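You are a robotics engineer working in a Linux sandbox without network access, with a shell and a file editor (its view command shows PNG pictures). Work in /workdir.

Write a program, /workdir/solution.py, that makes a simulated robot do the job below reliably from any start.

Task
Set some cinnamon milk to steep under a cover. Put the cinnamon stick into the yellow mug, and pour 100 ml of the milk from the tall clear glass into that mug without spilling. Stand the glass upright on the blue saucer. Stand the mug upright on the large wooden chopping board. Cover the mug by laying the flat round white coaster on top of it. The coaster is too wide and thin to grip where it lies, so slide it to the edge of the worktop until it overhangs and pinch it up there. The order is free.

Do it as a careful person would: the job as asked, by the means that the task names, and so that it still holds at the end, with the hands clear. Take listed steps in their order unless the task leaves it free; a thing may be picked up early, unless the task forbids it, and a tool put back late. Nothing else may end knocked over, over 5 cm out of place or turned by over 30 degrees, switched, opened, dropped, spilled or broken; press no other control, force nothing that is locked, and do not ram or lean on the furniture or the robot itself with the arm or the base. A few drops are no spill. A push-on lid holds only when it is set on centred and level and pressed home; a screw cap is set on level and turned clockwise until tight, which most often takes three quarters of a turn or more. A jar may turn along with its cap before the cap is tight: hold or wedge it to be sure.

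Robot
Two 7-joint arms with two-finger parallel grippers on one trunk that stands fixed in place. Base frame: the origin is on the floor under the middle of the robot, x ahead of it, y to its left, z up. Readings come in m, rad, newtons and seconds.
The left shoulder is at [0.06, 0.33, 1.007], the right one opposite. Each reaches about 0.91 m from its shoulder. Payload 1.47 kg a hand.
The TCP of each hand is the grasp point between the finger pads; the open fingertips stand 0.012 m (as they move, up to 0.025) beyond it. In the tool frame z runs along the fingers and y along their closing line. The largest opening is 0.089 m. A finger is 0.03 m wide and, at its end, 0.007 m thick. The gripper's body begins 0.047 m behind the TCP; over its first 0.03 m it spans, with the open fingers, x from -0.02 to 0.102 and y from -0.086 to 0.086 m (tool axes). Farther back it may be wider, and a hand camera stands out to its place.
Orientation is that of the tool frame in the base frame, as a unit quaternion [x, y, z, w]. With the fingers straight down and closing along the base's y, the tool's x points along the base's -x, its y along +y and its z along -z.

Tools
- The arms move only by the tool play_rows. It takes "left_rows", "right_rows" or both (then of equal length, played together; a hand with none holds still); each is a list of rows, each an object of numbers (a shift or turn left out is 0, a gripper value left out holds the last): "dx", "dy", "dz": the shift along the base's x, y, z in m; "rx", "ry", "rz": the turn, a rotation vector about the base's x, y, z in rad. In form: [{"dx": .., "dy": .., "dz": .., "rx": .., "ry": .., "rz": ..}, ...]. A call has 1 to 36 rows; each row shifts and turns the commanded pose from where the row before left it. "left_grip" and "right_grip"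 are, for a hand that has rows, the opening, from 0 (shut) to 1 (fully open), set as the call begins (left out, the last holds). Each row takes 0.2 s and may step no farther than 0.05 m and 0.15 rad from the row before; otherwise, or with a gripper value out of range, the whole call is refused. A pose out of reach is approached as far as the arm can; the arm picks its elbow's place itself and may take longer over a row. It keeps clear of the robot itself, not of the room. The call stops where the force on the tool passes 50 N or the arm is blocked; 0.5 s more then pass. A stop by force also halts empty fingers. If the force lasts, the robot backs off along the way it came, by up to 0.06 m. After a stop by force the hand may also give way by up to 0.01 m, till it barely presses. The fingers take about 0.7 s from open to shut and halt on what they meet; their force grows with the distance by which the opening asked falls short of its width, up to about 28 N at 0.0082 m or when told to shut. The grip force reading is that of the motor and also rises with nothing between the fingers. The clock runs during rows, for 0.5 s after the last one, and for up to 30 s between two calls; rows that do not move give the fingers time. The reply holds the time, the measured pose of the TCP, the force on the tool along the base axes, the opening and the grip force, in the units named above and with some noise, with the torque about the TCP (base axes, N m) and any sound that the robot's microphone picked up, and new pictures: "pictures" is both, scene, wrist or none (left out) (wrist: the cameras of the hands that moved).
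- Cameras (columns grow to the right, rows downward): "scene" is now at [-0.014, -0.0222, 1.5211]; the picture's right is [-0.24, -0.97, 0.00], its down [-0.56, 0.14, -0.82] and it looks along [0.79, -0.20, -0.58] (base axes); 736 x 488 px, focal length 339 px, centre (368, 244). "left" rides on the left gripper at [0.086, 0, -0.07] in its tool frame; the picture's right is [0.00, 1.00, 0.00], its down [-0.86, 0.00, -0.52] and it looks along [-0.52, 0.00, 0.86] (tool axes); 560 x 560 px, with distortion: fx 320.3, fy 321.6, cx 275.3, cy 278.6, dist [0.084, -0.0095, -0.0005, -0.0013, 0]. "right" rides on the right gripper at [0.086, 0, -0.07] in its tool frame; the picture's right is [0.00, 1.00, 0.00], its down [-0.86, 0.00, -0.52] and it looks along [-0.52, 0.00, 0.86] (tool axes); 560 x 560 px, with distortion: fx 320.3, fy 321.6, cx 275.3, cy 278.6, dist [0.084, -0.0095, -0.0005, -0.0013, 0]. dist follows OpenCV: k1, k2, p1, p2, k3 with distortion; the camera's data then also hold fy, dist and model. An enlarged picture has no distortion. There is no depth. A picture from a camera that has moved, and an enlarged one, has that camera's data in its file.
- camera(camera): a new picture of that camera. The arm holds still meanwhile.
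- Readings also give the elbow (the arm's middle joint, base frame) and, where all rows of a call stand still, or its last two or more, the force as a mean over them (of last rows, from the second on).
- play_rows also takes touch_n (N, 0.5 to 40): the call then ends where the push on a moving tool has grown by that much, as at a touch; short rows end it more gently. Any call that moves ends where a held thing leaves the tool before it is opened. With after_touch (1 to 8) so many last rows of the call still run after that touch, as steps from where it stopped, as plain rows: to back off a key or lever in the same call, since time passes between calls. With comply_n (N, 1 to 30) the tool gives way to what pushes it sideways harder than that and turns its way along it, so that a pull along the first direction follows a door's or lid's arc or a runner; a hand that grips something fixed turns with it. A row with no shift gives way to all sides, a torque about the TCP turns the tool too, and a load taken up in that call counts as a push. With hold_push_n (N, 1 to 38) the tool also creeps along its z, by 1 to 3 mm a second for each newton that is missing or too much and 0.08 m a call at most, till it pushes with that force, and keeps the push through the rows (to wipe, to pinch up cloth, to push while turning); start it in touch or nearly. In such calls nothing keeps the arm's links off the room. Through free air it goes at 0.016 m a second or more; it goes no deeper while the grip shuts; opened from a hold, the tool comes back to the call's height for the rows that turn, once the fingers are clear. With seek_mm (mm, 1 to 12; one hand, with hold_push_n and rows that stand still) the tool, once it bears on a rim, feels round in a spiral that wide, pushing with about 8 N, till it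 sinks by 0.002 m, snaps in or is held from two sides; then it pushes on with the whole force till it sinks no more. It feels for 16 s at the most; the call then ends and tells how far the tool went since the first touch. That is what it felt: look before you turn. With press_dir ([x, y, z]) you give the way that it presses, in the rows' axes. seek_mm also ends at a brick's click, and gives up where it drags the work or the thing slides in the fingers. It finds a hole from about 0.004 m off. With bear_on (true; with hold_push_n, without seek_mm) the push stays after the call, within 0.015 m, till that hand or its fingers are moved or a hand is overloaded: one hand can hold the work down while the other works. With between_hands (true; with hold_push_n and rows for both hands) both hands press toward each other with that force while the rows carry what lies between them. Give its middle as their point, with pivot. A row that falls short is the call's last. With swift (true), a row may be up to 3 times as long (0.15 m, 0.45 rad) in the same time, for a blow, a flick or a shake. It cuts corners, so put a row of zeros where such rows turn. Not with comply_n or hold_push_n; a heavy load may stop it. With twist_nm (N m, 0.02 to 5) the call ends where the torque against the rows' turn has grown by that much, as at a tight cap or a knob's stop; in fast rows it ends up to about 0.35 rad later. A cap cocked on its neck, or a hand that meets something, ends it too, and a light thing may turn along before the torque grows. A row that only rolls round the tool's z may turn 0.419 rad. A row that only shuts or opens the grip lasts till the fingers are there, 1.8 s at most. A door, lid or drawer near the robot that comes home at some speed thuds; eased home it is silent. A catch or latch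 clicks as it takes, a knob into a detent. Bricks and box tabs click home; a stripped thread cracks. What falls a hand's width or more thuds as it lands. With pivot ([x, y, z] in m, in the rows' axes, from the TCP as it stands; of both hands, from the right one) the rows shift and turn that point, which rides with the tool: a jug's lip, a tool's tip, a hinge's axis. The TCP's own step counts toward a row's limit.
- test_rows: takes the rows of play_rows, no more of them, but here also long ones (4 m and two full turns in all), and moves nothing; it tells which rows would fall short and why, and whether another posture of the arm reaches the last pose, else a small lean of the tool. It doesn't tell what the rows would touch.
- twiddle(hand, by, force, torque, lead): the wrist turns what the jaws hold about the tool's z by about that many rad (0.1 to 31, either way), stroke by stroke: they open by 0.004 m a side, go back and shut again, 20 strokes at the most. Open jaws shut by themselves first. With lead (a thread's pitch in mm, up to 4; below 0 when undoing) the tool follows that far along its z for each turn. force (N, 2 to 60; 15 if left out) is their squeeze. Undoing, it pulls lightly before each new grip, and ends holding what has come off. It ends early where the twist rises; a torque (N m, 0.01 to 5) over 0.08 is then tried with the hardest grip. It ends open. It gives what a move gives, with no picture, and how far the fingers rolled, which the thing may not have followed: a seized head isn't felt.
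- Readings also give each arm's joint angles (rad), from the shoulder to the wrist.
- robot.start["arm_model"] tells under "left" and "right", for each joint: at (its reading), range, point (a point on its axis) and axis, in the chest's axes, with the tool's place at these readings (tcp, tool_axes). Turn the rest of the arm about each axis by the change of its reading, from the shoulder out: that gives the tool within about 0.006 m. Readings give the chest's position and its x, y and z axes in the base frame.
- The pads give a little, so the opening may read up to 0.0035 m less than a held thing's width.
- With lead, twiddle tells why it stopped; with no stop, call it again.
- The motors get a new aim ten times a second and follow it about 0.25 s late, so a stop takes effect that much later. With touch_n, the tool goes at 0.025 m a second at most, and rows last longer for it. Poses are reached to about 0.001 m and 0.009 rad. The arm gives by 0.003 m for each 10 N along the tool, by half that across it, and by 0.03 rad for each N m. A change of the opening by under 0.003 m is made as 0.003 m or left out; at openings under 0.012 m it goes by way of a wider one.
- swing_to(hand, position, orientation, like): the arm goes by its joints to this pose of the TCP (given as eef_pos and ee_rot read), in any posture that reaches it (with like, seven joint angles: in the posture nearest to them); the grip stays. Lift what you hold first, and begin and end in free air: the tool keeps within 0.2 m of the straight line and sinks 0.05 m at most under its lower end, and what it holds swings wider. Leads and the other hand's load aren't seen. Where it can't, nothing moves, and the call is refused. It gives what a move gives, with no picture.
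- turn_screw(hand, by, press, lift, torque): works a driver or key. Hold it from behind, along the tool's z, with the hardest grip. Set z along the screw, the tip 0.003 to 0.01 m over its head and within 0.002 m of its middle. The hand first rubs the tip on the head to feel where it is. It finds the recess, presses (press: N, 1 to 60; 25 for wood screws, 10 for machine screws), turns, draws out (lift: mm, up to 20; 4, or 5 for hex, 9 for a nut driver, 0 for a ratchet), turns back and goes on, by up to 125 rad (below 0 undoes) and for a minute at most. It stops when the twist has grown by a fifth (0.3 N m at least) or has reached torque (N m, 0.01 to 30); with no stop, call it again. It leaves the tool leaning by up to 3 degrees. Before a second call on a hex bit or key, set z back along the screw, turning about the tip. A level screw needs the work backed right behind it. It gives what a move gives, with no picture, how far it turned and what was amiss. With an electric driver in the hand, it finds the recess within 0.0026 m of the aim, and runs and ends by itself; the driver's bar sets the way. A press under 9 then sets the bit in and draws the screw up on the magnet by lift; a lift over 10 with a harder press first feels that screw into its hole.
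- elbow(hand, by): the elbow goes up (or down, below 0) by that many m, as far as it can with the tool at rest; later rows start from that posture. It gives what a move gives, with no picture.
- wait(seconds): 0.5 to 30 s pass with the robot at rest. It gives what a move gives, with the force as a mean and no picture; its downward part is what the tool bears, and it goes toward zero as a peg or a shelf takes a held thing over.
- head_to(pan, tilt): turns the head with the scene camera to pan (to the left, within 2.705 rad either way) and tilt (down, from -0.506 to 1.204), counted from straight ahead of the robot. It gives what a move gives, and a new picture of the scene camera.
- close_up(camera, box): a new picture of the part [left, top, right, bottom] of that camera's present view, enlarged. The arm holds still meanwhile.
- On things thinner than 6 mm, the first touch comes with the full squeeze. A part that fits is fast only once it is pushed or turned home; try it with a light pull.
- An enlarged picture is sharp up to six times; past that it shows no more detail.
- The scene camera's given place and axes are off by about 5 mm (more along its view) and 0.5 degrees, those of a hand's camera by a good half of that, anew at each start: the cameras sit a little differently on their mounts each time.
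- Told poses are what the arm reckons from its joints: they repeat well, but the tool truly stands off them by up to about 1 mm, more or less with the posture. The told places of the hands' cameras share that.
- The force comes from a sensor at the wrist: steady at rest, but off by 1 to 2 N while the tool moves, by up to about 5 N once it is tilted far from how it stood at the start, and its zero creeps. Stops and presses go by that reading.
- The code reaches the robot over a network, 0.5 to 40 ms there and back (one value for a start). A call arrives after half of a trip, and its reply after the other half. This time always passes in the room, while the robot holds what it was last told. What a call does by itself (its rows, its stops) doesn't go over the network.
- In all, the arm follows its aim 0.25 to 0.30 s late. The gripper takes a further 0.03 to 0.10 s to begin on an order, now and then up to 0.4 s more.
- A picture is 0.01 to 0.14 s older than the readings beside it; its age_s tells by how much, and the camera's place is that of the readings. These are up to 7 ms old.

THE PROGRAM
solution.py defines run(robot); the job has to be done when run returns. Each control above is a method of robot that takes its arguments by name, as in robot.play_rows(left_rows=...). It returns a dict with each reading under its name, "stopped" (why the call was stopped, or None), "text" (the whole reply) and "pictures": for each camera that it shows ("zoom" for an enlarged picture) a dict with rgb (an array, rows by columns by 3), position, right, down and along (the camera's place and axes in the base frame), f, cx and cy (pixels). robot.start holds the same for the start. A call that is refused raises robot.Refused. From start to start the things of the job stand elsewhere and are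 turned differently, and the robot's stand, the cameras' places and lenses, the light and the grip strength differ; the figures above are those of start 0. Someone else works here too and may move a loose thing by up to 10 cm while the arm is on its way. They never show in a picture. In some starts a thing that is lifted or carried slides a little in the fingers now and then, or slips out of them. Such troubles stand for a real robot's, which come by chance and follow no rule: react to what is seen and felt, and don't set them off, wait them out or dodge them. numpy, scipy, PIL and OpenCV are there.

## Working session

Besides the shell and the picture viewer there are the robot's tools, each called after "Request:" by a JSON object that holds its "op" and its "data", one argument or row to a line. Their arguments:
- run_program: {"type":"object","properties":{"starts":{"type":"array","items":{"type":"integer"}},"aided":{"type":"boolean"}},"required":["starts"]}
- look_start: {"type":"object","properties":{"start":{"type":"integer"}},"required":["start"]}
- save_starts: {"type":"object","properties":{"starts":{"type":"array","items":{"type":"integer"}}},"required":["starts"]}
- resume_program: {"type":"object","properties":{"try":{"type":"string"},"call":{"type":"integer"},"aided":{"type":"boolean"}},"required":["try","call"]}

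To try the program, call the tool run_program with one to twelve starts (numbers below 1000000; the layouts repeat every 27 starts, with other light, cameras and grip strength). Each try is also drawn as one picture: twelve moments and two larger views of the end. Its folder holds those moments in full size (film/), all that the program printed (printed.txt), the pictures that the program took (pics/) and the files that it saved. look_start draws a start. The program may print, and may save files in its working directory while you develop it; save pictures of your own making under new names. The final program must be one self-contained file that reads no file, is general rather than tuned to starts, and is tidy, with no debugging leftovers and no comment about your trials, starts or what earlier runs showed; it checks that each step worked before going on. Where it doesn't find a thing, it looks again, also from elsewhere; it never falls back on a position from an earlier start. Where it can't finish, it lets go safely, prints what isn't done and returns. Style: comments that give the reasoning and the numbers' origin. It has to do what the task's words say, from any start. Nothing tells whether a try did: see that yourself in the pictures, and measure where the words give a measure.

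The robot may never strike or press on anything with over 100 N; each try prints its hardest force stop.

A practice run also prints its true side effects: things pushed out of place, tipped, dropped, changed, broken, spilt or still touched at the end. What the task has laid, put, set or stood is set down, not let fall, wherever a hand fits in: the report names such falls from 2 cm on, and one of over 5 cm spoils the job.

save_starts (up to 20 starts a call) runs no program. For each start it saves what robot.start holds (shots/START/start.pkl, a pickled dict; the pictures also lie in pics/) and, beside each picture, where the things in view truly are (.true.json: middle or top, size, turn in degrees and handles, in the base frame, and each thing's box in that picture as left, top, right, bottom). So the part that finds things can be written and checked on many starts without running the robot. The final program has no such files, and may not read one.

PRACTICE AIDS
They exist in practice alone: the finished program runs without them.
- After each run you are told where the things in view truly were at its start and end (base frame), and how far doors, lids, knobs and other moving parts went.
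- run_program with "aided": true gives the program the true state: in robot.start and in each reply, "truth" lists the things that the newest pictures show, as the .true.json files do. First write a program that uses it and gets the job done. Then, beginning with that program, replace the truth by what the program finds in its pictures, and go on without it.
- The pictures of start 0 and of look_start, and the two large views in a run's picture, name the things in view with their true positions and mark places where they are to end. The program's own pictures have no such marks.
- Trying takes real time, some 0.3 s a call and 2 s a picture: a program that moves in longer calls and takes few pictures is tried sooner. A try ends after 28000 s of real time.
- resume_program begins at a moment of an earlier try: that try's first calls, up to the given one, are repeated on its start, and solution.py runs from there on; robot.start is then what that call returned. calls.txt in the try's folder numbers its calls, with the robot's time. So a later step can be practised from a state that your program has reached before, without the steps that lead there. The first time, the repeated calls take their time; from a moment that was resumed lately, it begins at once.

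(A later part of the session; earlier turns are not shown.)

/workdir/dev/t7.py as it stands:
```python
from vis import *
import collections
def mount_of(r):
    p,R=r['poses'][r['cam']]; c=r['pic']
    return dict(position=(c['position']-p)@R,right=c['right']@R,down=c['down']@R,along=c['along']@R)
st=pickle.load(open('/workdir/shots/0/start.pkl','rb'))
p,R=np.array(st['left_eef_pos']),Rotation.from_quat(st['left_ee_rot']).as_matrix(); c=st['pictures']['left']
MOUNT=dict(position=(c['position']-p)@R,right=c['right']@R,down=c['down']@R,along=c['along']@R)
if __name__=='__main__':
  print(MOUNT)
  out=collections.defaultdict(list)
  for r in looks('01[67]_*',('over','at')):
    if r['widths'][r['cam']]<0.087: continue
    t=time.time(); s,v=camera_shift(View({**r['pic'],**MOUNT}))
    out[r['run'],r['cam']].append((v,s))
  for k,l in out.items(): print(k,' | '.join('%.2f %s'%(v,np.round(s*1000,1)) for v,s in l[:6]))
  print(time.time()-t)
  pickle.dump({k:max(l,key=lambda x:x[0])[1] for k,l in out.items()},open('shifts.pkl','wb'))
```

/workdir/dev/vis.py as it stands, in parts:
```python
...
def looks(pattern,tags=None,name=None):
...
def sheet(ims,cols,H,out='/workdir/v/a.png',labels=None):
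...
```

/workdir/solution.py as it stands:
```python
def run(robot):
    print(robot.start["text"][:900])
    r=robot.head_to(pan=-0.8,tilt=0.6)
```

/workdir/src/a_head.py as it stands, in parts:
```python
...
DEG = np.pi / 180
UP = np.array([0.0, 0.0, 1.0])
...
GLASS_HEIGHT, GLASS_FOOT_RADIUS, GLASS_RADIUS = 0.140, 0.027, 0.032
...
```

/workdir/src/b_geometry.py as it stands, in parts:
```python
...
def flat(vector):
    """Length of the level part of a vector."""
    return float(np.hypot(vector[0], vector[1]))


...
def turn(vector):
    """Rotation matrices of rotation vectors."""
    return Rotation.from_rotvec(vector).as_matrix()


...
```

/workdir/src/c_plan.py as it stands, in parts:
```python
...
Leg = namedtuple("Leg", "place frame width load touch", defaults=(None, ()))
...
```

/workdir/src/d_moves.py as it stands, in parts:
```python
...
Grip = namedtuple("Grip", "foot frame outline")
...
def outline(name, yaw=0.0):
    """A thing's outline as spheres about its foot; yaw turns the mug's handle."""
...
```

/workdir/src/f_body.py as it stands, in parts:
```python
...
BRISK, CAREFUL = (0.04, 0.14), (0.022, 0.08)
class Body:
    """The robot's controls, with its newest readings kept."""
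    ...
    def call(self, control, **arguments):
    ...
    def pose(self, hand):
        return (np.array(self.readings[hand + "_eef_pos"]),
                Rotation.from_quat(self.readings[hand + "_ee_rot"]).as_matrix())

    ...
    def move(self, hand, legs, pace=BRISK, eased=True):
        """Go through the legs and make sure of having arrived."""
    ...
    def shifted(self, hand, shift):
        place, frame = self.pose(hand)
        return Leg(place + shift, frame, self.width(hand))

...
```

```bash
cd /workdir; ls runs | tr '\n' ' '; echo; ls runs/021_start4 runs/022*; head -30 runs/021_start4/calls.txt; cat runs/021_start4/trace.txt | head -150
```

```text
003_start0 004_start0 005_start0 006_start0 007_start0 008_start0 009_start1 010_start1 010_start28 010_start55 010_start82 011_start82 012_start10 012_start11 012_start12 012_start13 012_start2 012_start3 012_start4 012_start5 012_start6 012_start7 012_start8 012_start9 013_start14 013_start15 013_start16 013_start17 013_start18 013_start19 013_start20 013_start21 013_start22 013_start23 013_start26 013_start9 014_start1 015_start1 016_start3 016_start7 017_start0 017_start1 017_start18 017_start23 017_start3 017_start5 017_start6 017_start9 018_start0 019_start5 020_start5 021_start0 021_start4 022_start0 
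runs/021_start4:
calls.txt
film
film.png
looks.pkl
pics
printed.txt
solution.py
trace.txt

runs/022_start0:
calls.txt
film
film.png
pics
printed.txt
solution.py
1 2.2 s swing_to
2 4.5 s swing_to
3 6.7 s swing_to
4 8.7 s swing_to
5 10.4 s head_to
6 10.4 s close_up
7 12.5 s head_to
8 12.5 s close_up
9 14.6 s head_to
10 14.7 s close_up
11 16.6 s head_to
12 16.7 s close_up
13 19.0 s play_rows
14 21.1 s swing_to
15 21.2 s camera
16 24.4 s swing_to
17 25.9 s play_rows
18 28.5 s swing_to
19 28.5 s camera
20 33.9 s swing_to
21 35.4 s play_rows
22 37.1 s swing_to
23 39.6 s swing_to
24 39.6 s camera
25 43.8 s play_rows
26 43.8 s camera
27 45.2 s play_rows
28 49.3 s play_rows
29 50.3 s play_rows
30 52.2 s play_rows
edge 0.0 0.4698 0.5173
PIC 1 scene survey t=10.4
PIC 2 zoom survey t=10.4
  sight board 0.4543 0.0421 [ 0.7646 -0.915   0.    ] 0.91
  sight saucer 0.3344 0.0273 [ 0.6555 -0.5008  0.    ] 0.91
  sight mug 0.3516 0.0263 [ 0.5984 -0.459   0.    ] 0.91
  sight glass 0.2852 0.024 [ 0.5683 -0.3205  0.    ] 0.91
  sight coaster 0.2667 0.0248 [ 0.666  -0.3318  0.    ] 0.91
  sight stick 0.3302 0.0274 [ 0.6778 -0.4782  0.    ] 0.91
PIC 3 scene survey t=12.5
PIC 4 zoom survey t=12.5
  sight board 0.689 0.0249 [ 0.7198 -0.0846  0.    ] 0.91
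  sight saucer 0.3289 0.0233 [ 0.5411 -0.4319  0.    ] 0.91
  sight mug 0.3633 0.0268 [ 0.6056 -0.4448  0.    ] 0.91
  sight glass 0.3261 0.0226 [ 0.5363 -0.2829  0.    ] 0.91
  sight coaster 0.3035 0.025 [ 0.6725 -0.314   0.    ] 0.91
  sight stick 0.0226 0.028 [ 0.6902 -0.4672  0.    ] 0.91
PIC 5 scene survey t=14.6
PIC 6 zoom survey t=14.6
  sight board 0.7845 0.0252 [ 0.7247 -0.0846  0.    ] 0.91
  sight saucer 0.9346 0.023 [0.5704 0.3708 0.    ] 0.91
  sight mug 0.9362 0.0288 [0.7633 0.2024 0.    ] 0.91
  sight glass 0.6345 0.0297 [0.7097 0.3205 0.    ] 0.91
  sight coaster 0.4901 0.0216 [0.6011 0.1815 0.    ] 0.91
  sight stick 0.0 0.0244 [0.6898 0.2    0.    ] 0.91
PIC 7 scene survey t=16.6
PIC 8 zoom survey t=16.6
  sight board 0.0 0.0489 [0.6898 1.145  0.    ] 0.91
  sight saucer 0.9482 0.0229 [0.5743 0.3734 0.    ] 0.91
  sight mug 0.1357 0.0255 [0.5746 0.4523 0.    ] 0.91
  sight glass 0.6362 0.0297 [0.7151 0.3219 0.    ] 0.91
  sight coaster 0.2501 0.0236 [0.5368 0.4847 0.    ] 0.91
  sight stick 0.9696 0.0274 [0.6378 0.5376 0.    ] 0.91
begin left 0.1035 [-0.1854 -0.2279  0.5816  1.9852 -0.7972  0.7976  1.2565] 1
PIC 9 left look_out/look_round/hand_views t=21.1
shift left [0.0007 0.0004 0.0043] 0.6171
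  sight saucer 0.9162 0.0039 [0.5706 0.3717 0.    ] 0.91
  sight mug 0.8176 0.0035 [0.7593 0.2014 0.    ] 0.91
  sight glass 0.8506 0.0035 [0.7106 0.3174 0.    ] 0.91
  sight coaster 0.628 0.0032 [0.5993 0.1824 0.    ] 0.91
  sight stick 0.9702 0.0057 [0.6358 0.5358 0.    ] 0.91
begin right 0.0586 [-0.129   0.5337  1.0875  1.4584 -0.9043  0.5294  0.531 ] 1
PIC 10 right look_out/look_round/hand_views t=28.5
shift right [0.0007 0.0008 0.0048] 0.658
  sight saucer 0.9347 0.0043 [0.5721 0.3728 0.    ] 0.91
  sight mug 0.8673 0.0034 [0.7621 0.2013 0.    ] 0.91
  sight glass 0.852 0.0038 [0.7129 0.3196 0.    ] 0.91
  sight coaster 0.7235 0.0033 [0.6006 0.1823 0.    ] 0.91
  sight stick 0.9767 0.0063 [0.6361 0.539  0.    ] 0.91
STEP mug_to_board 28.5
begin left 1.4246 [-0.3181  0.0389  0.7512  1.8908 -1.4576  0.7351  1.7103] 1
PIC 11 left mug_to_board/pick_vessel/reach/look_round/hand_views t=39.6
shift left [0.0007 0.0004 0.0039] 0.6961
  sight mug 0.8533 0.003 [0.761  0.2018 0.    ] 0.91
  sight glass 0.8755 0.0034 [0.7122 0.3195 0.    ] 0.91
PIC 12 left mug_to_board/pick_vessel/reach/find/look_at/hand_views t=43.8
shift left [0.0006 0.0002 0.0027] 0.6358
  sight mug 0.868 0.0031 [0.7604 0.2002 0.    ] 0.91
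grip mug 0.0779 23.4
PIC 13 left mug_to_board/pick_vessel/regard/seat/hand_views t=52.2
  seat mug 1.0 [ 0.0002 -0.0001 -0.0014] -0.4919
PIC 14 left mug_to_board/pick_vessel/secure/regard/seat/hand_views t=53.5
  seat mug 1.0 [ 0.0001  0.     -0.    ] 0.0401
convey mug False 66.9 [-0.2, -0.2, -3.5] 23.9
PIC 15 left mug_to_board/deliver/convey/secure/regard/seat/hand_views t=66.9
  seat mug 1.0 [-0.  0.  0.] -0.0063
PIC 16 left mug_to_board/deliver/moved/look_at/hand_views t=66.9
  sight board 0.8367 0.003 [ 0.7201 -0.0749  0.    ] 0.91
stood mug [ 0.0006 -0.     -0.0013] [-0.1, -0.1, -2.5]
PIC 17 left mug_to_board/deliver/stand/find/look_at/hand_views t=76.2
shift left [0.0007 0.0003 0.002 ] 0.7311
  sight board 0.8972 0.0042 [ 0.7245 -0.0796  0.    ] 0.91
  sight coaster 0.7427 0.0044 [0.7212 0.0019 0.    ] 0.928
  sight mug 0.9208 0.0032 [ 0.6246 -0.0338  0.    ] 0.928
STEP pour_milk 78.5
begin left 2.2166 [-0.2606 -0.1619  0.0064  2.0945  1.4432  0.7425 -1.7319] 1
PIC 18 left pour_milk/pick_vessel/reach/look_round/hand_views t=88.5
  sight board 0.7866 0.0078 [ 0.7149 -0.0794  0.    ] 0.91
  sight glass 0.8162 0.0029 [0.71  0.318 0.   ] 0.91
  sight coaster 0.0843 0.0052 [0.8277 0.1599 0.    ] 0.91
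PIC 19 left pour_milk/pick_vessel/reach/find/look_at/hand_views t=92.0
  sight coaster 0.2199 0.0068 [0.8925 0.1855 0.    ] 0.91
  sight glass 0.6202 0.0037 [0.7098 0.3178 0.    ] 0.91
grip glass 0.0571 23.0
PIC 20 left pour_milk/pick_vessel/regard/seat/hand_views t=100.8
  seat glass 0.6026 [-0.001  -0.0002  0.0015] -0.3104
PIC 21 left pour_milk/pick_vessel/secure/regard/seat/hand_views t=102.2
  seat glass 0.6765 [ 0.0003 -0.     -0.0004] 0.173
convey glass False 116.1 [-0.6, -1.5, -4.2] 23.3
PIC 22 left pour_milk/convey/secure/regard/seat/hand_views t=116.1
  seat glass 0.715 [0.0001 0.     0.    ] 0.028
PIC 23 left pour_milk/moved/look_at/hand_views t=116.1
  sight mug 0.6415 0.0032 [ 0.6261 -0.0331  0.    ] 0.928
PIC 24 left pour_milk/pour/gauge/seat/hand_views t=118.8
  seat glass 0.6907 [ 0. -0.  0.] 0.0061
gauge 0.0 152.3469 0.8341
PIC 25 left pour_milk/pour/gauge/seat/hand_views t=122.6
  seat glass 0.8199 [ 0.0002  0.     -0.    ] 0.0901
gauge 15.0 150.8845 0.7918
PIC 26 left pour_milk/pour/gauge/seat/hand_views t=126.2
  seat glass 0.8209 [-0.0001  0.     -0.    ] 0.0
gauge 30.0 150.1091 0.7197
PIC 27 left pour_milk/pour/gauge/seat/hand_views t=148.2
  seat glass 0.7314 [-0.0017  0.0005 -0.0001] 0.0
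gauge 30.0 79.0283 0.4835
PIC 28 left pour_milk/pour/gauge/seat/hand_views t=152.0
  seat glass 0.7887 [-0.0017  0.0005 -0.0001] 0.0
gauge 15.0 86.1331 0.6245
PIC 29 left pour_milk/pour/gauge/seat/hand_views t=155.7
  seat glass 0.6762 [ 0.003   0.0005 -0.0001] 1.8956
gauge 0.0 76.7391 0.5324
poured 77.3634 71.8562 3.3795
PIC 30 left pour_milk/pour/gauge/seat/hand_views t=179.1
  seat glass 0.7067 [0.0057 0.0005 0.0001] 3.0828
gauge 30.0 38.0737 0.4532
PIC 31 left pour_milk/pour/gauge/seat/hand_views t=183.0
  seat glass 0.6991 [-0.0018  0.0005 -0.0001] 0.0
gauge 15.0 63.0642 0.4593
PIC 32 left pour_milk/pour/gauge/seat/hand_views t=186.6
  seat glass 0.6 [0.0034 0.0006 0.0004] 2.1274
gauge 0.0 51.5178 0.498
poured 81.243 99.3667 3.7795
PIC 33 left pour_milk/secure/regard/seat/hand_views t=187.8
  seat glass 0.6125 [0.0033 0.0006 0.0004] 2.0982
convey glass False 202.6 [-0.7, -1.1, -3.0] 22.5
PIC 34 left pour_milk/deliver/convey/secure/regard/seat/hand_views t=202.6
  seat glass 0.6191 [-0.0004 -0.     -0.0005] -0.1478
PIC 35 left pour_milk/deliver/moved/look_at/hand_views t=202.6
  sight saucer 0.6188 0.0022 [0.5721 0.3728 0.    ] 0.91
stood glass [-0.0002 -0.0011  0.0023] [-0.5, -1.3, -0.4]
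PIC 36 left pour_milk/deliver/stand/find/look_at/hand_views t=211.8
  sight saucer 0.6963 0.0028 [0.571  0.3716 0.    ] 0.91
  sight board 0.8023 0.0142 [ 0.7195 -0.0695  0.    ] 0.91
  sight coaster 0.2189 0.0074 [0.7272 0.1638 0.    ] 0.91
  sight glass 0.6252 0.0035 [0.5711 0.371  0.    ] 0.915
STEP stick_to_mug 214.1
begin left 1.6556 [-0.3213 -0.0954  0.1477  1.7334 -0.3836  1.2036  0.967 ] 1
PIC 37 left stick_to_mug/reach/look_round/hand_views t=221.8
  sight stick 0.9567 0.0031 [0.6337 0.5371 0.    ] 0.91
PIC 38 left stick_to_mug/reach/find/look_at/hand_views t=224.3
  sight stick 0.9032 0.0021 [0.6345 0.5367 0.    ] 0.91
stick touch [-0.0001  0.0003  0.0003] [0.2, 0.4, 0.5]
grip stick 0.0115 28.3
PIC 39 left stick_to_mug/moved/look_at/hand_views t=239.8
  sight mug 0.9095 0.0028 [ 0.6236 -0.0339  0.    ] 0.928
stick in False [ 0.      0.0001 -0.0003] [-0.4, -0.9, -0.5]
PIC 40 left stick_to_mug/look_round/hand_views t=249.5
  sight board 0.9 0.0045 [ 0.7198 -0.0996  0.    ] 0.91
  sight mug 0.8775 0.0032 [ 0.6231 -0.0329  0.    ] 0.928
  sight coaster 0.1238 0.0052 [ 0.7099 -0.157   0.    ] 0.91
```

```bash
cd /workdir; cat dev/exp_spill.py; cat dev/t19.py; grep -il "weigh\|force" dev/*.py; for f in runs/00[1-9]*/printed.txt; do echo $f; grep -i -m3 "weigh\|force" $f; done | head -60
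```

```text
import sys
sys.path.insert(0,'/workdir/dev')
from vis import *
import os; os.chdir('/workdir/dev')
from t7 import MOUNT
run,rid,tilts=sys.argv[1],sys.argv[2],sys.argv[3]
SH=pickle.load(open('shifts.pkl','rb'))
R=[r for r in looks(run,('held',),'glass')]
r=[r for r in R if r['id'].endswith(':'+rid)][0]; r2=[q for q in R if q['id'].endswith(':%d'%(int(rid)+2))][0]
up=(r2['poses'][r['cam']][1]@r2['grip'][1])[:,2]; toward=up*(1,1,0)/flat(up)
st=pickle.load(open('/workdir/shots/%s/start.pkl'%run.split('start')[1],'rb'))
src=''.join(open('/workdir/src/'+f).read() for f in files+['f_body.py'])
A=lambda x:'np.array(%r)'%(np.asarray(x).tolist(),)
src+=f'''
def trace(*a): print(*a)
def run(robot):
    b=Body.__new__(Body); b.robot=robot; b.readings=robot.start; hand={r['cam']!r}
    b.call("wait",seconds=1)
    g=Grip({A(r['grip'][0])},{A(r['grip'][1])},outline("glass")); toward={A(toward)}; shift={A(SH[r['run'],r['cam']])}
    mount={{{",".join("%r:%s"%(k,A(v)) for k,v in MOUNT.items())}}}
    b.move(hand,[b.shifted(hand,-toward*0.07)],CAREFUL)
    p,R=b.pose(hand); axes=R@g.frame; lip=p+R@g.foot+UP*GLASS_HEIGHT+toward*0.03; rel=(p-lip)
    def at(t):
        Q=turn(np.cross(UP,toward)*t*DEG); return Leg(lip+Q@rel,Q@R,0.06)
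    def measure(t):
        r=b.call("wait",seconds=2); v=View({{**b.picture(hand),**mount}},shift); g2,s=seat_in_fingers(v,"glass",g); up=b.pose(hand)[1][2]
        V,q=milk_in_glass(v,g2,up); print(t,"tilt %.1f V %.1f q %.2f s %.2f F %.2f"%(np.degrees(np.arccos(min(1,(up@g2.frame)[2]))),V,q,s,v.dbg),r[hand+"_force"])
    last=0; measure(0)
    for t in {tilts}:
        step=3 if max(t,last)<50 or t<last else 0.8
        b.move(hand,[at(a) for a in np.linspace(last,t,int(abs(t-last)/step)+2)[1:]],CAREFUL,eased=False); last=t
        if t<50: measure(t)
        else: b.call("wait",seconds=4); print("true tilt",t)
'''
open('/workdir/solution.py','w').write(src)
from vis import *
from t7 import MOUNT
import vis
SH=pickle.load(open('shifts.pkl','rb'))
def data(pats=('017_*','021_*')):
  D=[]
  for pat in pats:
    for r in looks(pat,('held','seat'),'glass'):
        p,R=r['poses'][r['cam']]; g=Grip(*r['grip']); sh=r['shifts'][r['cam']][1] if 'shifts' in r else SH[r['run'],r['cam']]
        v=View({**r['pic'],**MOUNT},sh); v.clear[int(v.centre[1]+v.focal[1]*np.tan(37*DEG)):]=0
        g2,val=seat_in_fingers(v,'glass',g); t=[t for t in r['truth'] or [] if 'glass' in t['name']]
        if np.degrees(np.arccos((R@g2.frame)[2,2]))<47: D.append((r['id'],v,g2,R,t[0]['tilt'] if t else -1))
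  return D
def joint(view,grip,up,AR=100,W=0.0):
    centre=grip.foot+grip.frame[:,2]*GLASS_HEIGHT
    slopes=edges(np.log(view.rgb[...,2]+12),view.clear>0,0.008)
    band=cv2.polylines(np.zeros_like(view.clear),[view.project(circle(0.030,0,60)@grip.frame.T+centre).astype(np.int32)],True,1.0,26)
    def along(lines):
        pixels=view.project(lines); way=np.gradient(pixels,axis=1); way=way[...,::-1]/np.linalg.norm(way,axis=-1,keepdims=True)
        s=view.sample(slopes,pixels)
        return (((s**2).sum(-1)-2*(s*way).sum(-1)**2)*view.shows(pixels)*(1-view.sample(band,pixels))).mean(1)
    tilts=np.arange(-4,4.01,0.2)*DEG; levels=np.arange(0.0,0.125,0.0004); M=[];F=[]
    for dt in tilts:
        frame=turn((0,dt,0))@grip.frame; foot=centre-frame[:,2]*GLASS_HEIGHT; lean=up@frame
        around=np.linspace(-AR*DEG,AR*DEG,80)+0.5*np.arctan2(-lean[1],0.2-lean[0])
        rise=-(lean[0]*np.cos(around)+lean[1]*np.sin(around))/lean[2]; z=levels[:,None]
        for _ in range(3): z=levels[:,None]+bore(z)*rise
        edge=np.stack([bore(z)*np.cos(around),bore(z)*np.sin(around),np.maximum(z,GLASS_FLOOR)],-1)
        M.append(along(edge@frame.T+foot)*(z.max(1)<GLASS_HEIGHT-0.005))
        F.append(along((circle(GLASS_SOLE,0,80)[24:57]@frame.T+foot)[None])[0])
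    M=np.array(M);F=np.array(F); S=M+W*F[:,None]
    i,j=np.unravel_index(S.argmax(),S.shape); w=np.maximum(S-0.85*S.max(),0)*(np.abs(levels-levels[j])<0.015)
    dt=(w.sum(1)@tilts)/w.sum(); lv=(w.sum(0)@levels)/w.sum(); lean=up@turn((0,dt,0))@grip.frame
    return volume_under(lv,np.arccos(min(lean[2],1))),dt/DEG,M[i,j],F.max(),tilts[F.argmax()]/DEG,M
if __name__=='__main__':
    D=data(); last=None
    for id_,v,g,R,tt in D:
        if id_.split(':')[0]!=last: last=id_.split(':')[0]; print('\n'+last,end=': ')
        V0,q0=milk_in_glass(v,g,R[2]); V,dt,q,fq,ft,M=joint(v,g,R[2])
        print('%s t%d old%.0f new%.0f(%.1f,%.2f) F%.1f(%.2f) |'%(id_.split(':')[1],tt,V0,V,dt,q,ft,fq),end=' ')
dev/exp_spill.py
dev/q.py
dev/solution_021.py
dev/solution_aided_017.py
runs/003_start0/printed.txt
{'stopped': None, 'time_s': 1.7, 'left_eef_pos': [0.5192, 0.0498, 1.2125], 'left_ee_rot': [-0.001, 1.0, 0.0, -0.001], 'left_force': [-0.2, 0.1, -0.1], 'left_mean force': [-0.01, -0.02, -0.02], 'left_ft_torque': [-0.01, -0.03, 0.0], 'left_gripper_width': 0.0888, 'left_finger_force': 0.0, 'left_joint angles': [0.394, 0.553, 0.401, 0.548, -0.234, 2.066, -2.512], 'left_elbow': [0.2321, 0.2358, 1.2309], 'right_eef_pos': [0.2776, -0.2759, 1.2944], 'right_ee_rot': [0.0, 1.0, 0.0, 0.0], 'right_force': [0.0, 0.0, 0.0], 'right_mean force': [-0.02, 0.0, -0.03], 'right_ft_torque': [0.0, 0.0, 0.0], 'right_gripper_width': 0.0888, 'right_finger_force': 0.1, 'right_joint angles': [1.562, -0.707, -0.464, 1.456, -0.4, 2.299, -2.217], 'right_elbow': [0.0819, -0.4852, 1.26], 'chest position': [-0.0001, -0.0, 1.0071], 'chest axes': [[1.0, 0.0, 0.0], [0.0, 1.0, 0.0], [0.0, 0.0, 1.0]], 'head pan, tilt': [-0.246, 0.618]}
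left_force: [-0.2, 0.1, -0.1]
left_mean force: [-0.01, -0.02, -0.02]
runs/004_start0/printed.txt
runs/005_start0/printed.txt
runs/006_start0/printed.txt
runs/007_start0/printed.txt
runs/008_start0/printed.txt
runs/009_start1/printed.txt
STOPPED stopped in row 2 (left hand): the force on the tool changed by as much as was asked; the commanded pose now lies on the row's line, as far along as the tool got
stopped in row 2 (left hand): the force on the tool changed by as much as was asked; the commanded pose now lies on the row's line, as far along as the tool got
```

```bash
cd /workdir; for r in 018_start0 019_start5 020_start5 014_start1 015_start1; do echo == $r; head -c 2500 runs/$r/printed.txt; done; grep -l "mean force" runs/*/solution.py dev/*.py; sed -n 30,100p runs/021_start4/calls.txt | tr '\n' ';'
```

```text
== 018_start0
0 tilt 0.1 V 162.5 q 0.79 s 0.89 F 0.52 [0.2, 0.1, -3.2]
35 tilt 35.0 V 160.4 q 0.49 s 0.74 F 0.66 [0.1, 0.0, -3.4]
true tilt 72
45 tilt 45.3 V 107.6 q 0.54 s 0.63 F 0.72 [-0.3, 0.2, -2.7]
35 tilt 34.8 V 110.0 q 0.52 s 0.67 F 0.61 [-0.4, 0.1, -2.6]
true tilt 78
45 tilt 44.7 V 60.3 q 0.83 s 0.73 F 0.63 [0.0, 0.1, -2.3]
35 tilt 34.6 V 61.6 q 0.63 s 0.74 F 0.62 [0.0, 0.2, -1.8]
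0 tilt 0.4 V 63.7 q 0.56 s 0.76 F 0.42 [0.1, 0.1, -1.7]
== 019_start5
0 tilt 0.1 V 189.1 q 0.55 s 0.71 F 0.63 [-0.1, 0.2, -4.1]
30 tilt 30.1 V 188.1 q 0.64 s 0.67 F 0.13 [0.0, -0.1, -4.3]
true tilt 70
40 tilt 40.4 V 123.0 q 0.50 s 0.73 F 0.24 [-0.2, 0.2, -3.5]
30 tilt 29.9 V 122.3 q 0.35 s 0.72 F 0.13 [-0.2, 0.1, -3.1]
true tilt 100
30 tilt 29.5 V 152.9 q 0.11 s 0.68 F 0.14 [-0.3, 0.1, -2.0]
0 tilt 1.9 V 289.3 q 0.23 s 0.75 F 0.23 [0.1, 0.0, -2.2]
== 020_start5
0 tilt 0.4 V 189.2 q 0.59 s 0.57 F 0.50 [0.1, 0.1, -3.9]
30 tilt 29.8 V 187.8 q 0.57 s 0.47 F 0.13 [-0.2, 0.1, -4.3]
true tilt 73
40 tilt 39.9 V 91.4 q 0.68 s 0.56 F 0.20 [0.0, -0.1, -3.2]
30 tilt 30.1 V 88.7 q 0.48 s 0.56 F 0.08 [-0.2, 0.1, -3.1]
0 tilt 1.2 V 87.3 q 0.42 s 0.66 F 0.22 [-0.1, 0.1, -3.6]
== 014_start1
begin right 0.803 [ 0.2591  0.0392  0.1984  1.7337  0.6401  0.8185 -0.9902] [ 0.049  0.04   0.414  1.738  0.625  0.808 -0.979] 1
grip mug 0.0789
  held mug slide [-0.0092  0.0007 -0.039 ] tilt 1 model 0.4 w 0.078
Traceback (most recent call last):
  File "solution.py", line 1212, in run
    Job(robot).do()
    ~~~~~~~~~~~~~^^
  File "solution.py", line 1198, in do
    self.mug_to_board()
    ~~~~~~~~~~~~~~~~~^^
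  File "solution.py", line 1073, in mug_to_board
    self.stand_vessel(hand, "mug", self.moves.board_spots, choice)
    ~~~~~~~~~~~~~~~~~^^^^^^^^^^^^^^^^^^^^^^^^^^^^^^^^^^^^^^^^^^^^^
  File "solution.py", line 1050, in stand_vessel
    self.body.move(hand, legs[:-1], CAREFUL)
    ~~~~~~~~~~~~~~^^^^^^^^^^^^^^^^^^^^^^^^^^
  File "solution.py", line 900, in move
    raise Trouble(f"the {hand} arm was stopped: {stopped}")
<run_path>.Trouble: the right arm was stopped: stopped in row 6 (right hand): the held thing left the tool; the commanded pose is now the measured one
== 015_start1
time_s: 30.7
left_eef_pos: [0.2316, 0.7153, 1.1757]
left_ee_rot: [0.835, 0.541, 0.081, -0.051]
left_force: [0.3, 0.4, 0.4]
left_mean force: [0.3, 0.42, 0.41]
left_ft_torque: [-0.07, 0.06, 0.01]
left_gripper_width: 0.0888
left_finger_force: 0.0
left_joint angles: [-1.107, -0.3, -0.037, 1.801, -0.01, 1.449, 0.007]
left_elbow: [0.042, 0.298, 1.3019]
right_eef_pos: [0.7282, 0.1318, 0.982]
right_ee_rot: [0.782, 0.491, 0.323, -0.207]
right_force: [0.6, -0.6, -0.1]
right_mean force: [0.51, -0.69, -0.04]
right_ft_torque: [0.03, 0.0, -0.01]
right_gripper_width: 0.0789
right_finger_force: 24.7
right_joint angles: [0.354, 0.873, 0.314, 1.051, 0.361, 0.618, -0.871]
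right_elbow: [0.295, -0.226, 1.1571]
right joints allow a turn about the tool's z of: [4.189, -2.618]
chest position: [-0.0001, 0.0002, 1.0069]
chest axes: [[1.0, 0.0, 0.0], [0.0, 1.0, 0.0], [0.0, 0.0, 1.0]]
head pan, tilt: [0.623, 0.721]
start 30.7 right [0.7282 0.1318 0.982 ] q [ 0.354  0.873  0.314  1.051  0.361  0.618 -0.871] F [0.6, -0.6, -0.1] [0.51, -0.69, -0.04] w 0.0789 24.7
up 31.9 right [0.7285 0.1319 0.9939] q [ 0.358  0.864  0.311  1.031  0.356  0.637 -0.86 ] F [0.1, -0.1, 0.1] [0.15, -0.05, -2.48] w 0.0789 0.1
[([0.73, 0.151, 0.956], 0)]
up 33.1 right [0.7276 0.1315 0.9974] q [ 0.36   0.862  0.307  1.025  0.351  0.653 -0.85 ] F [0.1, 0.0, -3.2] [0.16, -0.02, -3.15] w 0.078 23.1
[([0.729, 0.151, 0.96], 0)]
up 34.3 right [0.7279 0.1321 1.0059] q [ 0.363  0.859  0.304  1.005  0.346  0.672 -0.838] F [0.3, -0.1, -3.2] [0.08, -0.15, -3.03] w 0.078 23.5
[([0.729, 0.151, 0.969], 0)]
up 35.4 right [0.728  0.1321 1.0136] q [ 0.365  0.857  0.3    0.988  0.34   0.689 -0.827] F [0.3, -0.1, -3.3] [0.25, -0.06, -3.14] w 0.078 23.8
[([0.729, 0.151, 0.976], 0)]
STOPPED stopped in row 3 (right hand): the held thing left the tool; the commanded pose is now the measured one
up 37.4 right [0.7275 0.1323 1.0211] q [ 0.368  0.855  0.297  0.965  0.335  0.714 -0.817] F [0.1, -0.1, -0.1] [0.76, -0.27, 1.21] w 0.018 0.3
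[([0.696, 0.161, 0.956], 0)]
runs/009_start1/solution.py
runs/010_start1/solution.py
runs/010_start28/solution.py
runs/010_start55/solution.py
runs/010_start82/solution.py
runs/011_start82/solution.py
dev/q.py
30 52.2 s play_rows;31 52.3 s camera;32 53.5 s play_rows;33 53.6 s camera;34 61.5 s play_rows;35 66.9 s play_rows;36 66.9 s camera;37 67.1 s camera;38 68.2 s play_rows;39 71.1 s play_rows;40 72.8 s play_rows;41 75.0 s play_rows;42 76.2 s play_rows;43 76.2 s camera;44 78.5 s play_rows;45 82.0 s play_rows;46 84.1 s swing_to;47 86.3 s swing_to;48 88.5 s swing_to;49 88.5 s camera;50 92.0 s play_rows;51 92.0 s camera;52 93.8 s play_rows;53 97.9 s play_rows;54 98.9 s play_rows;55 100.8 s play_rows;56 100.9 s camera;57 102.2 s play_rows;58 102.2 s camera;59 110.5 s play_rows;60 116.1 s play_rows;61 116.1 s camera;62 116.3 s camera;63 117.3 s play_rows;64 118.8 s wait;65 118.9 s camera;66 121.0 s play_rows;67 122.6 s wait;68 122.6 s camera;69 124.7 s play_rows;70 126.2 s wait;71 126.3 s camera;72 134.2 s play_rows;73 136.1 s play_rows;74 140.7 s wait;75 146.6 s play_rows;76 148.2 s wait;77 148.2 s camera;78 150.5 s play_rows;79 152.0 s wait;80 152.1 s camera;81 154.2 s play_rows;82 155.7 s wait;83 155.8 s camera;84 163.7 s play_rows;85 167.1 s play_rows;86 171.6 s wait;87 177.6 s play_rows;88 179.1 s wait;89 179.1 s camera;90 181.4 s play_rows;91 183.0 s wait;92 183.0 s camera;93 185.1 s play_rows;94 186.6 s wait;95 186.7 s camera;96 187.8 s play_rows;97 187.8 s camera;98 195.8 s play_rows;99 202.6 s play_rows;100 202.6 s camera;
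```

```bash
cd /workdir; cat > dev/exp_weigh.py <<'EOF'
import sys
sys.path.insert(0,'/workdir/dev')
from vis import *
run,rid,tilts,away=sys.argv[1],sys.argv[2],sys.argv[3],float(sys.argv[4])
R=[r for r in looks(run,('seat',),'glass')]
r=[r for r in R if r['id'].endswith(':'+rid)][0]; r2=[q for q in R if q['id'].endswith(':%d'%(int(rid)+2))][0]
up=(r2['poses'][r['cam']][1]@r2['grip'][1])[:,2]; toward=up*(1,1,0)/flat(up)
src=''.join(open('/workdir/src/'+f).read() for f in files+['f_body.py'])
A=lambda x:'np.array(%r)'%(np.asarray(x).tolist(),)
src+=f'''
def trace(*a): print(*a)
def run(robot):
    b=Body.__new__(Body); b.robot=robot; b.readings=robot.start; hand={r['cam']!r}
    b.call("wait",seconds=1)
    g=Grip({A(r['grip'][0])},{A(r['grip'][1])},outline("glass")); toward={A(toward)}
    if {away}: b.move(hand,[b.shifted(hand,-toward*{away})],CAREFUL)
    p,R=b.pose(hand); axes=R@g.frame; lip=p+R@g.foot+UP*GLASS_HEIGHT+toward*0.03; rel=(p-lip)
    def at(t):
        Q=turn(np.cross(UP,toward)*t*DEG); return Leg(lip+Q@rel,Q@R,0.06)
    def measure(t):
        for s in (2,2,2,2,4,4,4,8,8,16) if t==0 else (2,4,4):
            r=b.call("wait",seconds=s); print(t,s,r["time_s"],r[hand+"_mean force"],r[hand+"_ft_torque"],r["right_mean force" if hand=="left" else "left_mean force"])
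    last=0; measure(0)
    for t in {tilts}:
        step=3 if max(t,last)<50 or t<last else 0.8
        b.move(hand,[at(a) for a in np.linspace(last,t,int(abs(t-last)/step)+2)[1:]],CAREFUL,eased=False); last=t
        measure(t)
'''
open('/workdir/solution.py','w').write(src)
EOF
export OMP_NUM_THREADS=1; python dev/exp_weigh.py 021_start4 24 "[30,50,0,50,0,50,78,50,0]" 0.07
```

```text
(no output)
```

Request:
{"op": "resume_program", "data": {
  "try": "021_start4",
  "call": 65
}}

```text
start 4: the program crashed; ended at 123 s after 2 calls; force stops 0; side effects: tall glass is still touched; picture: runs/023_start4/film.png
truly, at the start (base frame, m): cinnamon stick middle [0.634, 0.536, 0.915], turned -120.0 degrees; yellow mug middle [0.779, 0.2, 0.956], turned 0.0 degrees; tall glass middle [0.709, 0.318, 0.98], turned -64.0 degrees; saucer middle [0.57, 0.372, 0.919], turned 18.0 degrees; large chopping board top [0.715, -0.085, 0.928], turned 0.0 degrees; coaster middle [0.598, 0.181, 0.913], turned 14.0 degrees
truly, at the end (base frame, m): yellow mug middle [0.643, -0.035, 0.974], turned 0.0 degrees; tall glass middle [0.598, 0.13, 1.024], turned -85.0 degrees; coaster middle [0.598, 0.181, 0.913], turned 14.0 degrees; large chopping board middle [0.715, -0.085, 0.919], turned 0.0 degrees
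Traceback (most recent call last):
  File "solution.py", line 1635, in run
    if 0.07: b.move(hand,[b.shifted(hand,-toward*0.07)],CAREFUL)
             ~~~~~~^^^^^^^^^^^^^^^^^^^^^^^^^^^^^^^^^^^^^^^^^^^^^
  File "solution.py", line 1596, in move
    self.trail += legs
    ^^^^^^^^^^
AttributeError: 'Body' object has no attribute 'trail'
```

```bash
cd /workdir; sed -i 's/b.readings=robot.start; hand/b.readings=robot.start; b.trail=[]; hand/' dev/exp_weigh.py; export OMP_NUM_THREADS=1; python dev/exp_weigh.py 021_start4 24 "[30,50,0,50,0,50,78,50,0]" 0.07
```

```text
(no output)
```

Request:
{"op": "resume_program", "data": {
  "try": "021_start4",
  "call": 65
}}

```text
start 4: the program ran to its end; ended at 483 s after 72 calls; force stops 0; side effects: spilled 62 ml or g; tall glass is still touched; something was spilt; picture: runs/024_start4/film.png
truly, at the start (base frame, m): cinnamon stick middle [0.634, 0.536, 0.915], turned -120.0 degrees; yellow mug middle [0.779, 0.2, 0.956], turned 0.0 degrees; tall glass middle [0.709, 0.318, 0.98], turned -64.0 degrees; saucer middle [0.57, 0.372, 0.919], turned 18.0 degrees; large chopping board top [0.715, -0.085, 0.928], turned 0.0 degrees; coaster middle [0.598, 0.181, 0.913], turned 14.0 degrees
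truly, at the end (base frame, m): yellow mug middle [0.643, -0.035, 0.974], turned 0.0 degrees; tall glass middle [0.6, 0.129, 1.023], turned -87.0 degrees; coaster middle [0.598, 0.181, 0.913], turned 14.0 degrees; large chopping board middle [0.715, -0.085, 0.919], turned 0.0 degrees
3, -0.07, 0.19] [-0.38, -0.13, -0.44]
0 8 257.8 [-0.75, -1.34, -4.29] [-0.05, -0.07, 0.17] [-0.3, -0.1, -0.36]
0 16 274.3 [-0.7, -1.27, -4.3] [-0.03, -0.06, 0.17] [-0.21, -0.11, -0.46]
50 2 290.8 [-0.24, -0.3, -3.59] [-0.04, -0.02, 0.03] [-0.07, 0.28, -0.51]
50 4 295.3 [-0.21, -0.3, -3.58] [-0.03, 0.0, 0.04] [-0.03, 0.29, -0.48]
50 4 299.9 [-0.15, -0.33, -3.6] [-0.02, 0.0, 0.05] [-0.06, 0.3, -0.45]
0 2 306.5 [-0.54, -1.35, -4.1] [-0.04, -0.05, 0.17] [0.08, 0.38, -0.34]
0 2 309.1 [-0.51, -1.36, -4.1] [-0.03, -0.04, 0.16] [0.03, 0.38, -0.3]
0 2 311.6 [-0.5, -1.37, -4.09] [-0.02, -0.03, 0.18] [0.04, 0.36, -0.35]
0 2 314.1 [-0.51, -1.39, -4.11] [-0.03, -0.04, 0.17] [0.04, 0.38, -0.38]
0 4 318.7 [-0.5, -1.38, -4.08] [-0.02, -0.04, 0.19] [0.06, 0.38, -0.4]
0 4 323.2 [-0.52, -1.41, -4.06] [-0.01, -0.03, 0.19] [0.06, 0.36, -0.4]
0 4 327.7 [-0.54, -1.41, -4.09] [-0.01, -0.03, 0.18] [0.09, 0.4, -0.34]
0 8 336.3 [-0.54, -1.44, -4.13] [-0.03, -0.05, 0.18] [0.1, 0.4, -0.33]
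0 8 344.8 [-0.55, -1.53, -4.19] [-0.04, -0.05, 0.18] [0.1, 0.48, -0.32]
0 16 361.3 [-0.57, -1.53, -4.2] [-0.01, -0.04, 0.19] [0.03, 0.62, -0.44]
50 2 377.8 [-0.06, -0.28, -4.39] [-0.05, -0.05, 0.04] [-0.32, 0.44, -0.36]
50 4 382.3 [-0.02, -0.29, -4.42] [-0.06, -0.06, 0.03] [-0.3, 0.45, -0.36]
50 4 386.9 [-0.03, -0.31, -4.46] [-0.03, -0.04, 0.04] [-0.26, 0.4, -0.4]
78 2 397.9 [0.07, 0.02, -3.82] [-0.04, -0.04, 0.04] [0.33, 0.44, -0.29]
78 4 402.4 [0.04, 0.04, -3.72] [-0.05, -0.05, 0.03] [0.3, 0.46, -0.29]
78 4 407.0 [0.02, 0.05, -3.74] [-0.04, -0.04, 0.04] [0.28, 0.49, -0.35]
50 2 412.3 [0.0, -0.43, -3.68] [-0.01, -0.05, 0.05] [-0.03, 0.47, -0.49]
50 4 416.8 [0.0, -0.43, -3.68] [-0.04, -0.05, 0.04] [-0.01, 0.46, -0.52]
50 4 421.3 [0.01, -0.44, -3.7] [-0.03, -0.05, 0.04] [0.06, 0.4, -0.53]
0 2 428.0 [-0.43, -1.22, -3.63] [-0.04, -0.05, 0.15] [0.12, 0.69, -0.38]
0 2 430.6 [-0.44, -1.21, -3.6] [-0.04, -0.05, 0.15] [0.12, 0.69, -0.37]
0 2 433.1 [-0.45, -1.21, -3.61] [-0.04, -0.06, 0.17] [0.17, 0.68, -0.37]
0 2 435.6 [-0.43, -1.22, -3.62] [-0.03, -0.04, 0.16] [0.22, 0.68, -0.4]
0 4 440.2 [-0.43, -1.22, -3.62] [-0.04, -0.04, 0.15] [0.22, 0.72, -0.43]
0 4 444.7 [-0.39, -1.22, -3.62] [-0.04, -0.04, 0.14] [0.26, 0.77, -0.41]
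0 4 449.2 [-0.36, -1.2, -3.63] [-0.02, -0.03, 0.13] [0.19, 0.8, -0.43]
0 8 457.8 [-0.38, -1.23, -3.6] [-0.04, -0.05, 0.16] [0.26, 0.84, -0.31]
0 8 466.3 [-0.38, -1.24, -3.57] [-0.01, -0.02, 0.15] [0.34, 0.86, -0.24]
0 16 482.8 [-0.34, -1.36, -3.53] [-0.01, -0.02, 0.15] [0.28, 0.88, -0.2]
```

```bash
cd /workdir; cat runs/024_start4/printed.txt
```

```text
0 2 125.9 [-0.69, -1.53, -4.03] [-0.01, -0.03, 0.2] [0.2, 0.2, 0.51]
0 2 128.4 [-0.72, -1.56, -4.04] [-0.01, -0.03, 0.19] [0.17, 0.18, 0.51]
0 2 131.0 [-0.73, -1.56, -4.02] [-0.02, -0.04, 0.21] [0.15, 0.16, 0.49]
0 2 133.5 [-0.73, -1.56, -4.04] [-0.01, -0.04, 0.2] [0.13, 0.13, 0.49]
0 4 138.0 [-0.79, -1.56, -4.02] [-0.01, -0.04, 0.21] [0.1, 0.2, 0.49]
0 4 142.6 [-0.8, -1.57, -4.02] [0.0, -0.04, 0.22] [0.09, 0.26, 0.52]
0 4 147.1 [-0.8, -1.57, -4.02] [0.02, -0.02, 0.21] [0.03, 0.32, 0.46]
0 8 155.7 [-0.79, -1.55, -4.05] [-0.01, -0.05, 0.21] [-0.01, 0.27, 0.44]
0 8 164.2 [-0.74, -1.54, -4.02] [0.0, -0.04, 0.21] [-0.07, 0.21, 0.41]
0 16 180.7 [-0.76, -1.53, -4.04] [-0.01, -0.04, 0.2] [-0.25, 0.2, 0.37]
30 2 186.2 [-0.28, -0.65, -3.97] [-0.01, -0.02, 0.07] [-0.48, 0.42, -0.01]
30 4 190.7 [-0.29, -0.64, -3.97] [-0.02, -0.04, 0.08] [-0.51, 0.41, 0.0]
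30 4 195.3 [-0.29, -0.65, -3.99] [-0.01, -0.02, 0.08] [-0.51, 0.41, -0.04]
50 2 203.8 [-0.35, -0.39, -3.93] [-0.03, -0.04, 0.04] [-0.42, 0.25, -0.29]
50 4 208.3 [-0.35, -0.36, -3.93] [-0.04, -0.05, 0.04] [-0.43, 0.21, -0.32]
50 4 212.8 [-0.39, -0.36, -3.91] [-0.04, -0.04, 0.04] [-0.47, 0.17, -0.3]
0 2 219.5 [-0.75, -1.25, -4.15] [-0.03, -0.05, 0.16] [-0.43, 0.05, -0.32]
0 2 222.1 [-0.77, -1.25, -4.13] [-0.02, -0.05, 0.18] [-0.45, 0.01, -0.29]
0 2 224.6 [-0.78, -1.27, -4.14] [-0.04, -0.05, 0.16] [-0.43, -0.05, -0.26]
0 2 227.1 [-0.79, -1.29, -4.14] [-0.02, -0.06, 0.19] [-0.44, -0.05, -0.28]
0 4 231.7 [-0.79, -1.29, -4.17] [-0.03, -0.06, 0.18] [-0.41, -0.03, -0.33]
0 4 236.2 [-0.79, -1.29, -4.23] [-0.03, -0.07, 0.21] [-0.43, -0.08, -0.31]
0 4 240.7 [-0.74, -1.3, -4.27] [-0.03, -0.05, 0.17] [-0.4, -0.14, -0.38]
0 8 249.3 [-0.75, -1.3, -4.27] [-0.03, -0.07, 0.19] [-0.38, -0.13, -0.44]
0 8 257.8 [-0.75, -1.34, -4.29] [-0.05, -0.07, 0.17] [-0.3, -0.1, -0.36]
0 16 274.3 [-0.7, -1.27, -4.3] [-0.03, -0.06, 0.17] [-0.21, -0.11, -0.46]
50 2 290.8 [-0.24, -0.3, -3.59] [-0.04, -0.02, 0.03] [-0.07, 0.28, -0.51]
50 4 295.3 [-0.21, -0.3, -3.58] [-0.03, 0.0, 0.04] [-0.03, 0.29, -0.48]
50 4 299.9 [-0.15, -0.33, -3.6] [-0.02, 0.0, 0.05] [-0.06, 0.3, -0.45]
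0 2 306.5 [-0.54, -1.35, -4.1] [-0.04, -0.05, 0.17] [0.08, 0.38, -0.34]
0 2 309.1 [-0.51, -1.36, -4.1] [-0.03, -0.04, 0.16] [0.03, 0.38, -0.3]
0 2 311.6 [-0.5, -1.37, -4.09] [-0.02, -0.03, 0.18] [0.04, 0.36, -0.35]
0 2 314.1 [-0.51, -1.39, -4.11] [-0.03, -0.04, 0.17] [0.04, 0.38, -0.38]
0 4 318.7 [-0.5, -1.38, -4.08] [-0.02, -0.04, 0.19] [0.06, 0.38, -0.4]
0 4 323.2 [-0.52, -1.41, -4.06] [-0.01, -0.03, 0.19] [0.06, 0.36, -0.4]
0 4 327.7 [-0.54, -1.41, -4.09] [-0.01, -0.03, 0.18] [0.09, 0.4, -0.34]
0 8 336.3 [-0.54, -1.44, -4.13] [-0.03, -0.05, 0.18] [0.1, 0.4, -0.33]
0 8 344.8 [-0.55, -1.53, -4.19] [-0.04, -0.05, 0.18] [0.1, 0.48, -0.32]
0 16 361.3 [-0.57, -1.53, -4.2] [-0.01, -0.04, 0.19] [0.03, 0.62, -0.44]
50 2 377.8 [-0.06, -0.28, -4.39] [-0.05, -0.05, 0.04] [-0.32, 0.44, -0.36]
50 4 382.3 [-0.02, -0.29, -4.42] [-0.06, -0.06, 0.03] [-0.3, 0.45, -0.36]
50 4 386.9 [-0.03, -0.31, -4.46] [-0.03, -0.04, 0.04] [-0.26, 0.4, -0.4]
78 2 397.9 [0.07, 0.02, -3.82] [-0.04, -0.04, 0.04] [0.33, 0.44, -0.29]
78 4 402.4 [0.04, 0.04, -3.72] [-0.05, -0.05, 0.03] [0.3, 0.46, -0.29]
78 4 407.0 [0.02, 0.05, -3.74] [-0.04, -0.04, 0.04] [0.28, 0.49, -0.35]
50 2 412.3 [0.0, -0.43, -3.68] [-0.01, -0.05, 0.05] [-0.03, 0.47, -0.49]
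50 4 416.8 [0.0, -0.43, -3.68] [-0.04, -0.05, 0.04] [-0.01, 0.46, -0.52]
50 4 421.3 [0.01, -0.44, -3.7] [-0.03, -0.05, 0.04] [0.06, 0.4, -0.53]
0 2 428.0 [-0.43, -1.22, -3.63] [-0.04, -0.05, 0.15] [0.12, 0.69, -0.38]
0 2 430.6 [-0.44, -1.21, -3.6] [-0.04, -0.05, 0.15] [0.12, 0.69, -0.37]
0 2 433.1 [-0.45, -1.21, -3.61] [-0.04, -0.06, 0.17] [0.17, 0.68, -0.37]
0 2 435.6 [-0.43, -1.22, -3.62] [-0.03, -0.04, 0.16] [0.22, 0.68, -0.4]
0 4 440.2 [-0.43, -1.22, -3.62] [-0.04, -0.04, 0.15] [0.22, 0.72, -0.43]
0 4 444.7 [-0.39, -1.22, -3.62] [-0.04, -0.04, 0.14] [0.26, 0.77, -0.41]
0 4 449.2 [-0.36, -1.2, -3.63] [-0.02, -0.03, 0.13] [0.19, 0.8, -0.43]
0 8 457.8 [-0.38, -1.23, -3.6] [-0.04, -0.05, 0.16] [0.26, 0.84, -0.31]
0 8 466.3 [-0.38, -1.24, -3.57] [-0.01, -0.02, 0.15] [0.34, 0.86, -0.24]
0 16 482.8 [-0.34, -1.36, -3.53] [-0.01, -0.02, 0.15] [0.28, 0.88, -0.2]
```

```bash
cd /workdir/dev; export OMP_NUM_THREADS=1; cat > t20.py <<'EOF'
from vis import *
R={int(r['id'].split(':')[1]):r for r in looks('021_start4')}
ids=[19,24,27,29,32,36,39,40,41]
sheet([R[i]['pic']['rgb'] for i in ids],3,520,labels=ids)
EOF
python t20.py
```

```text
(no output)
```

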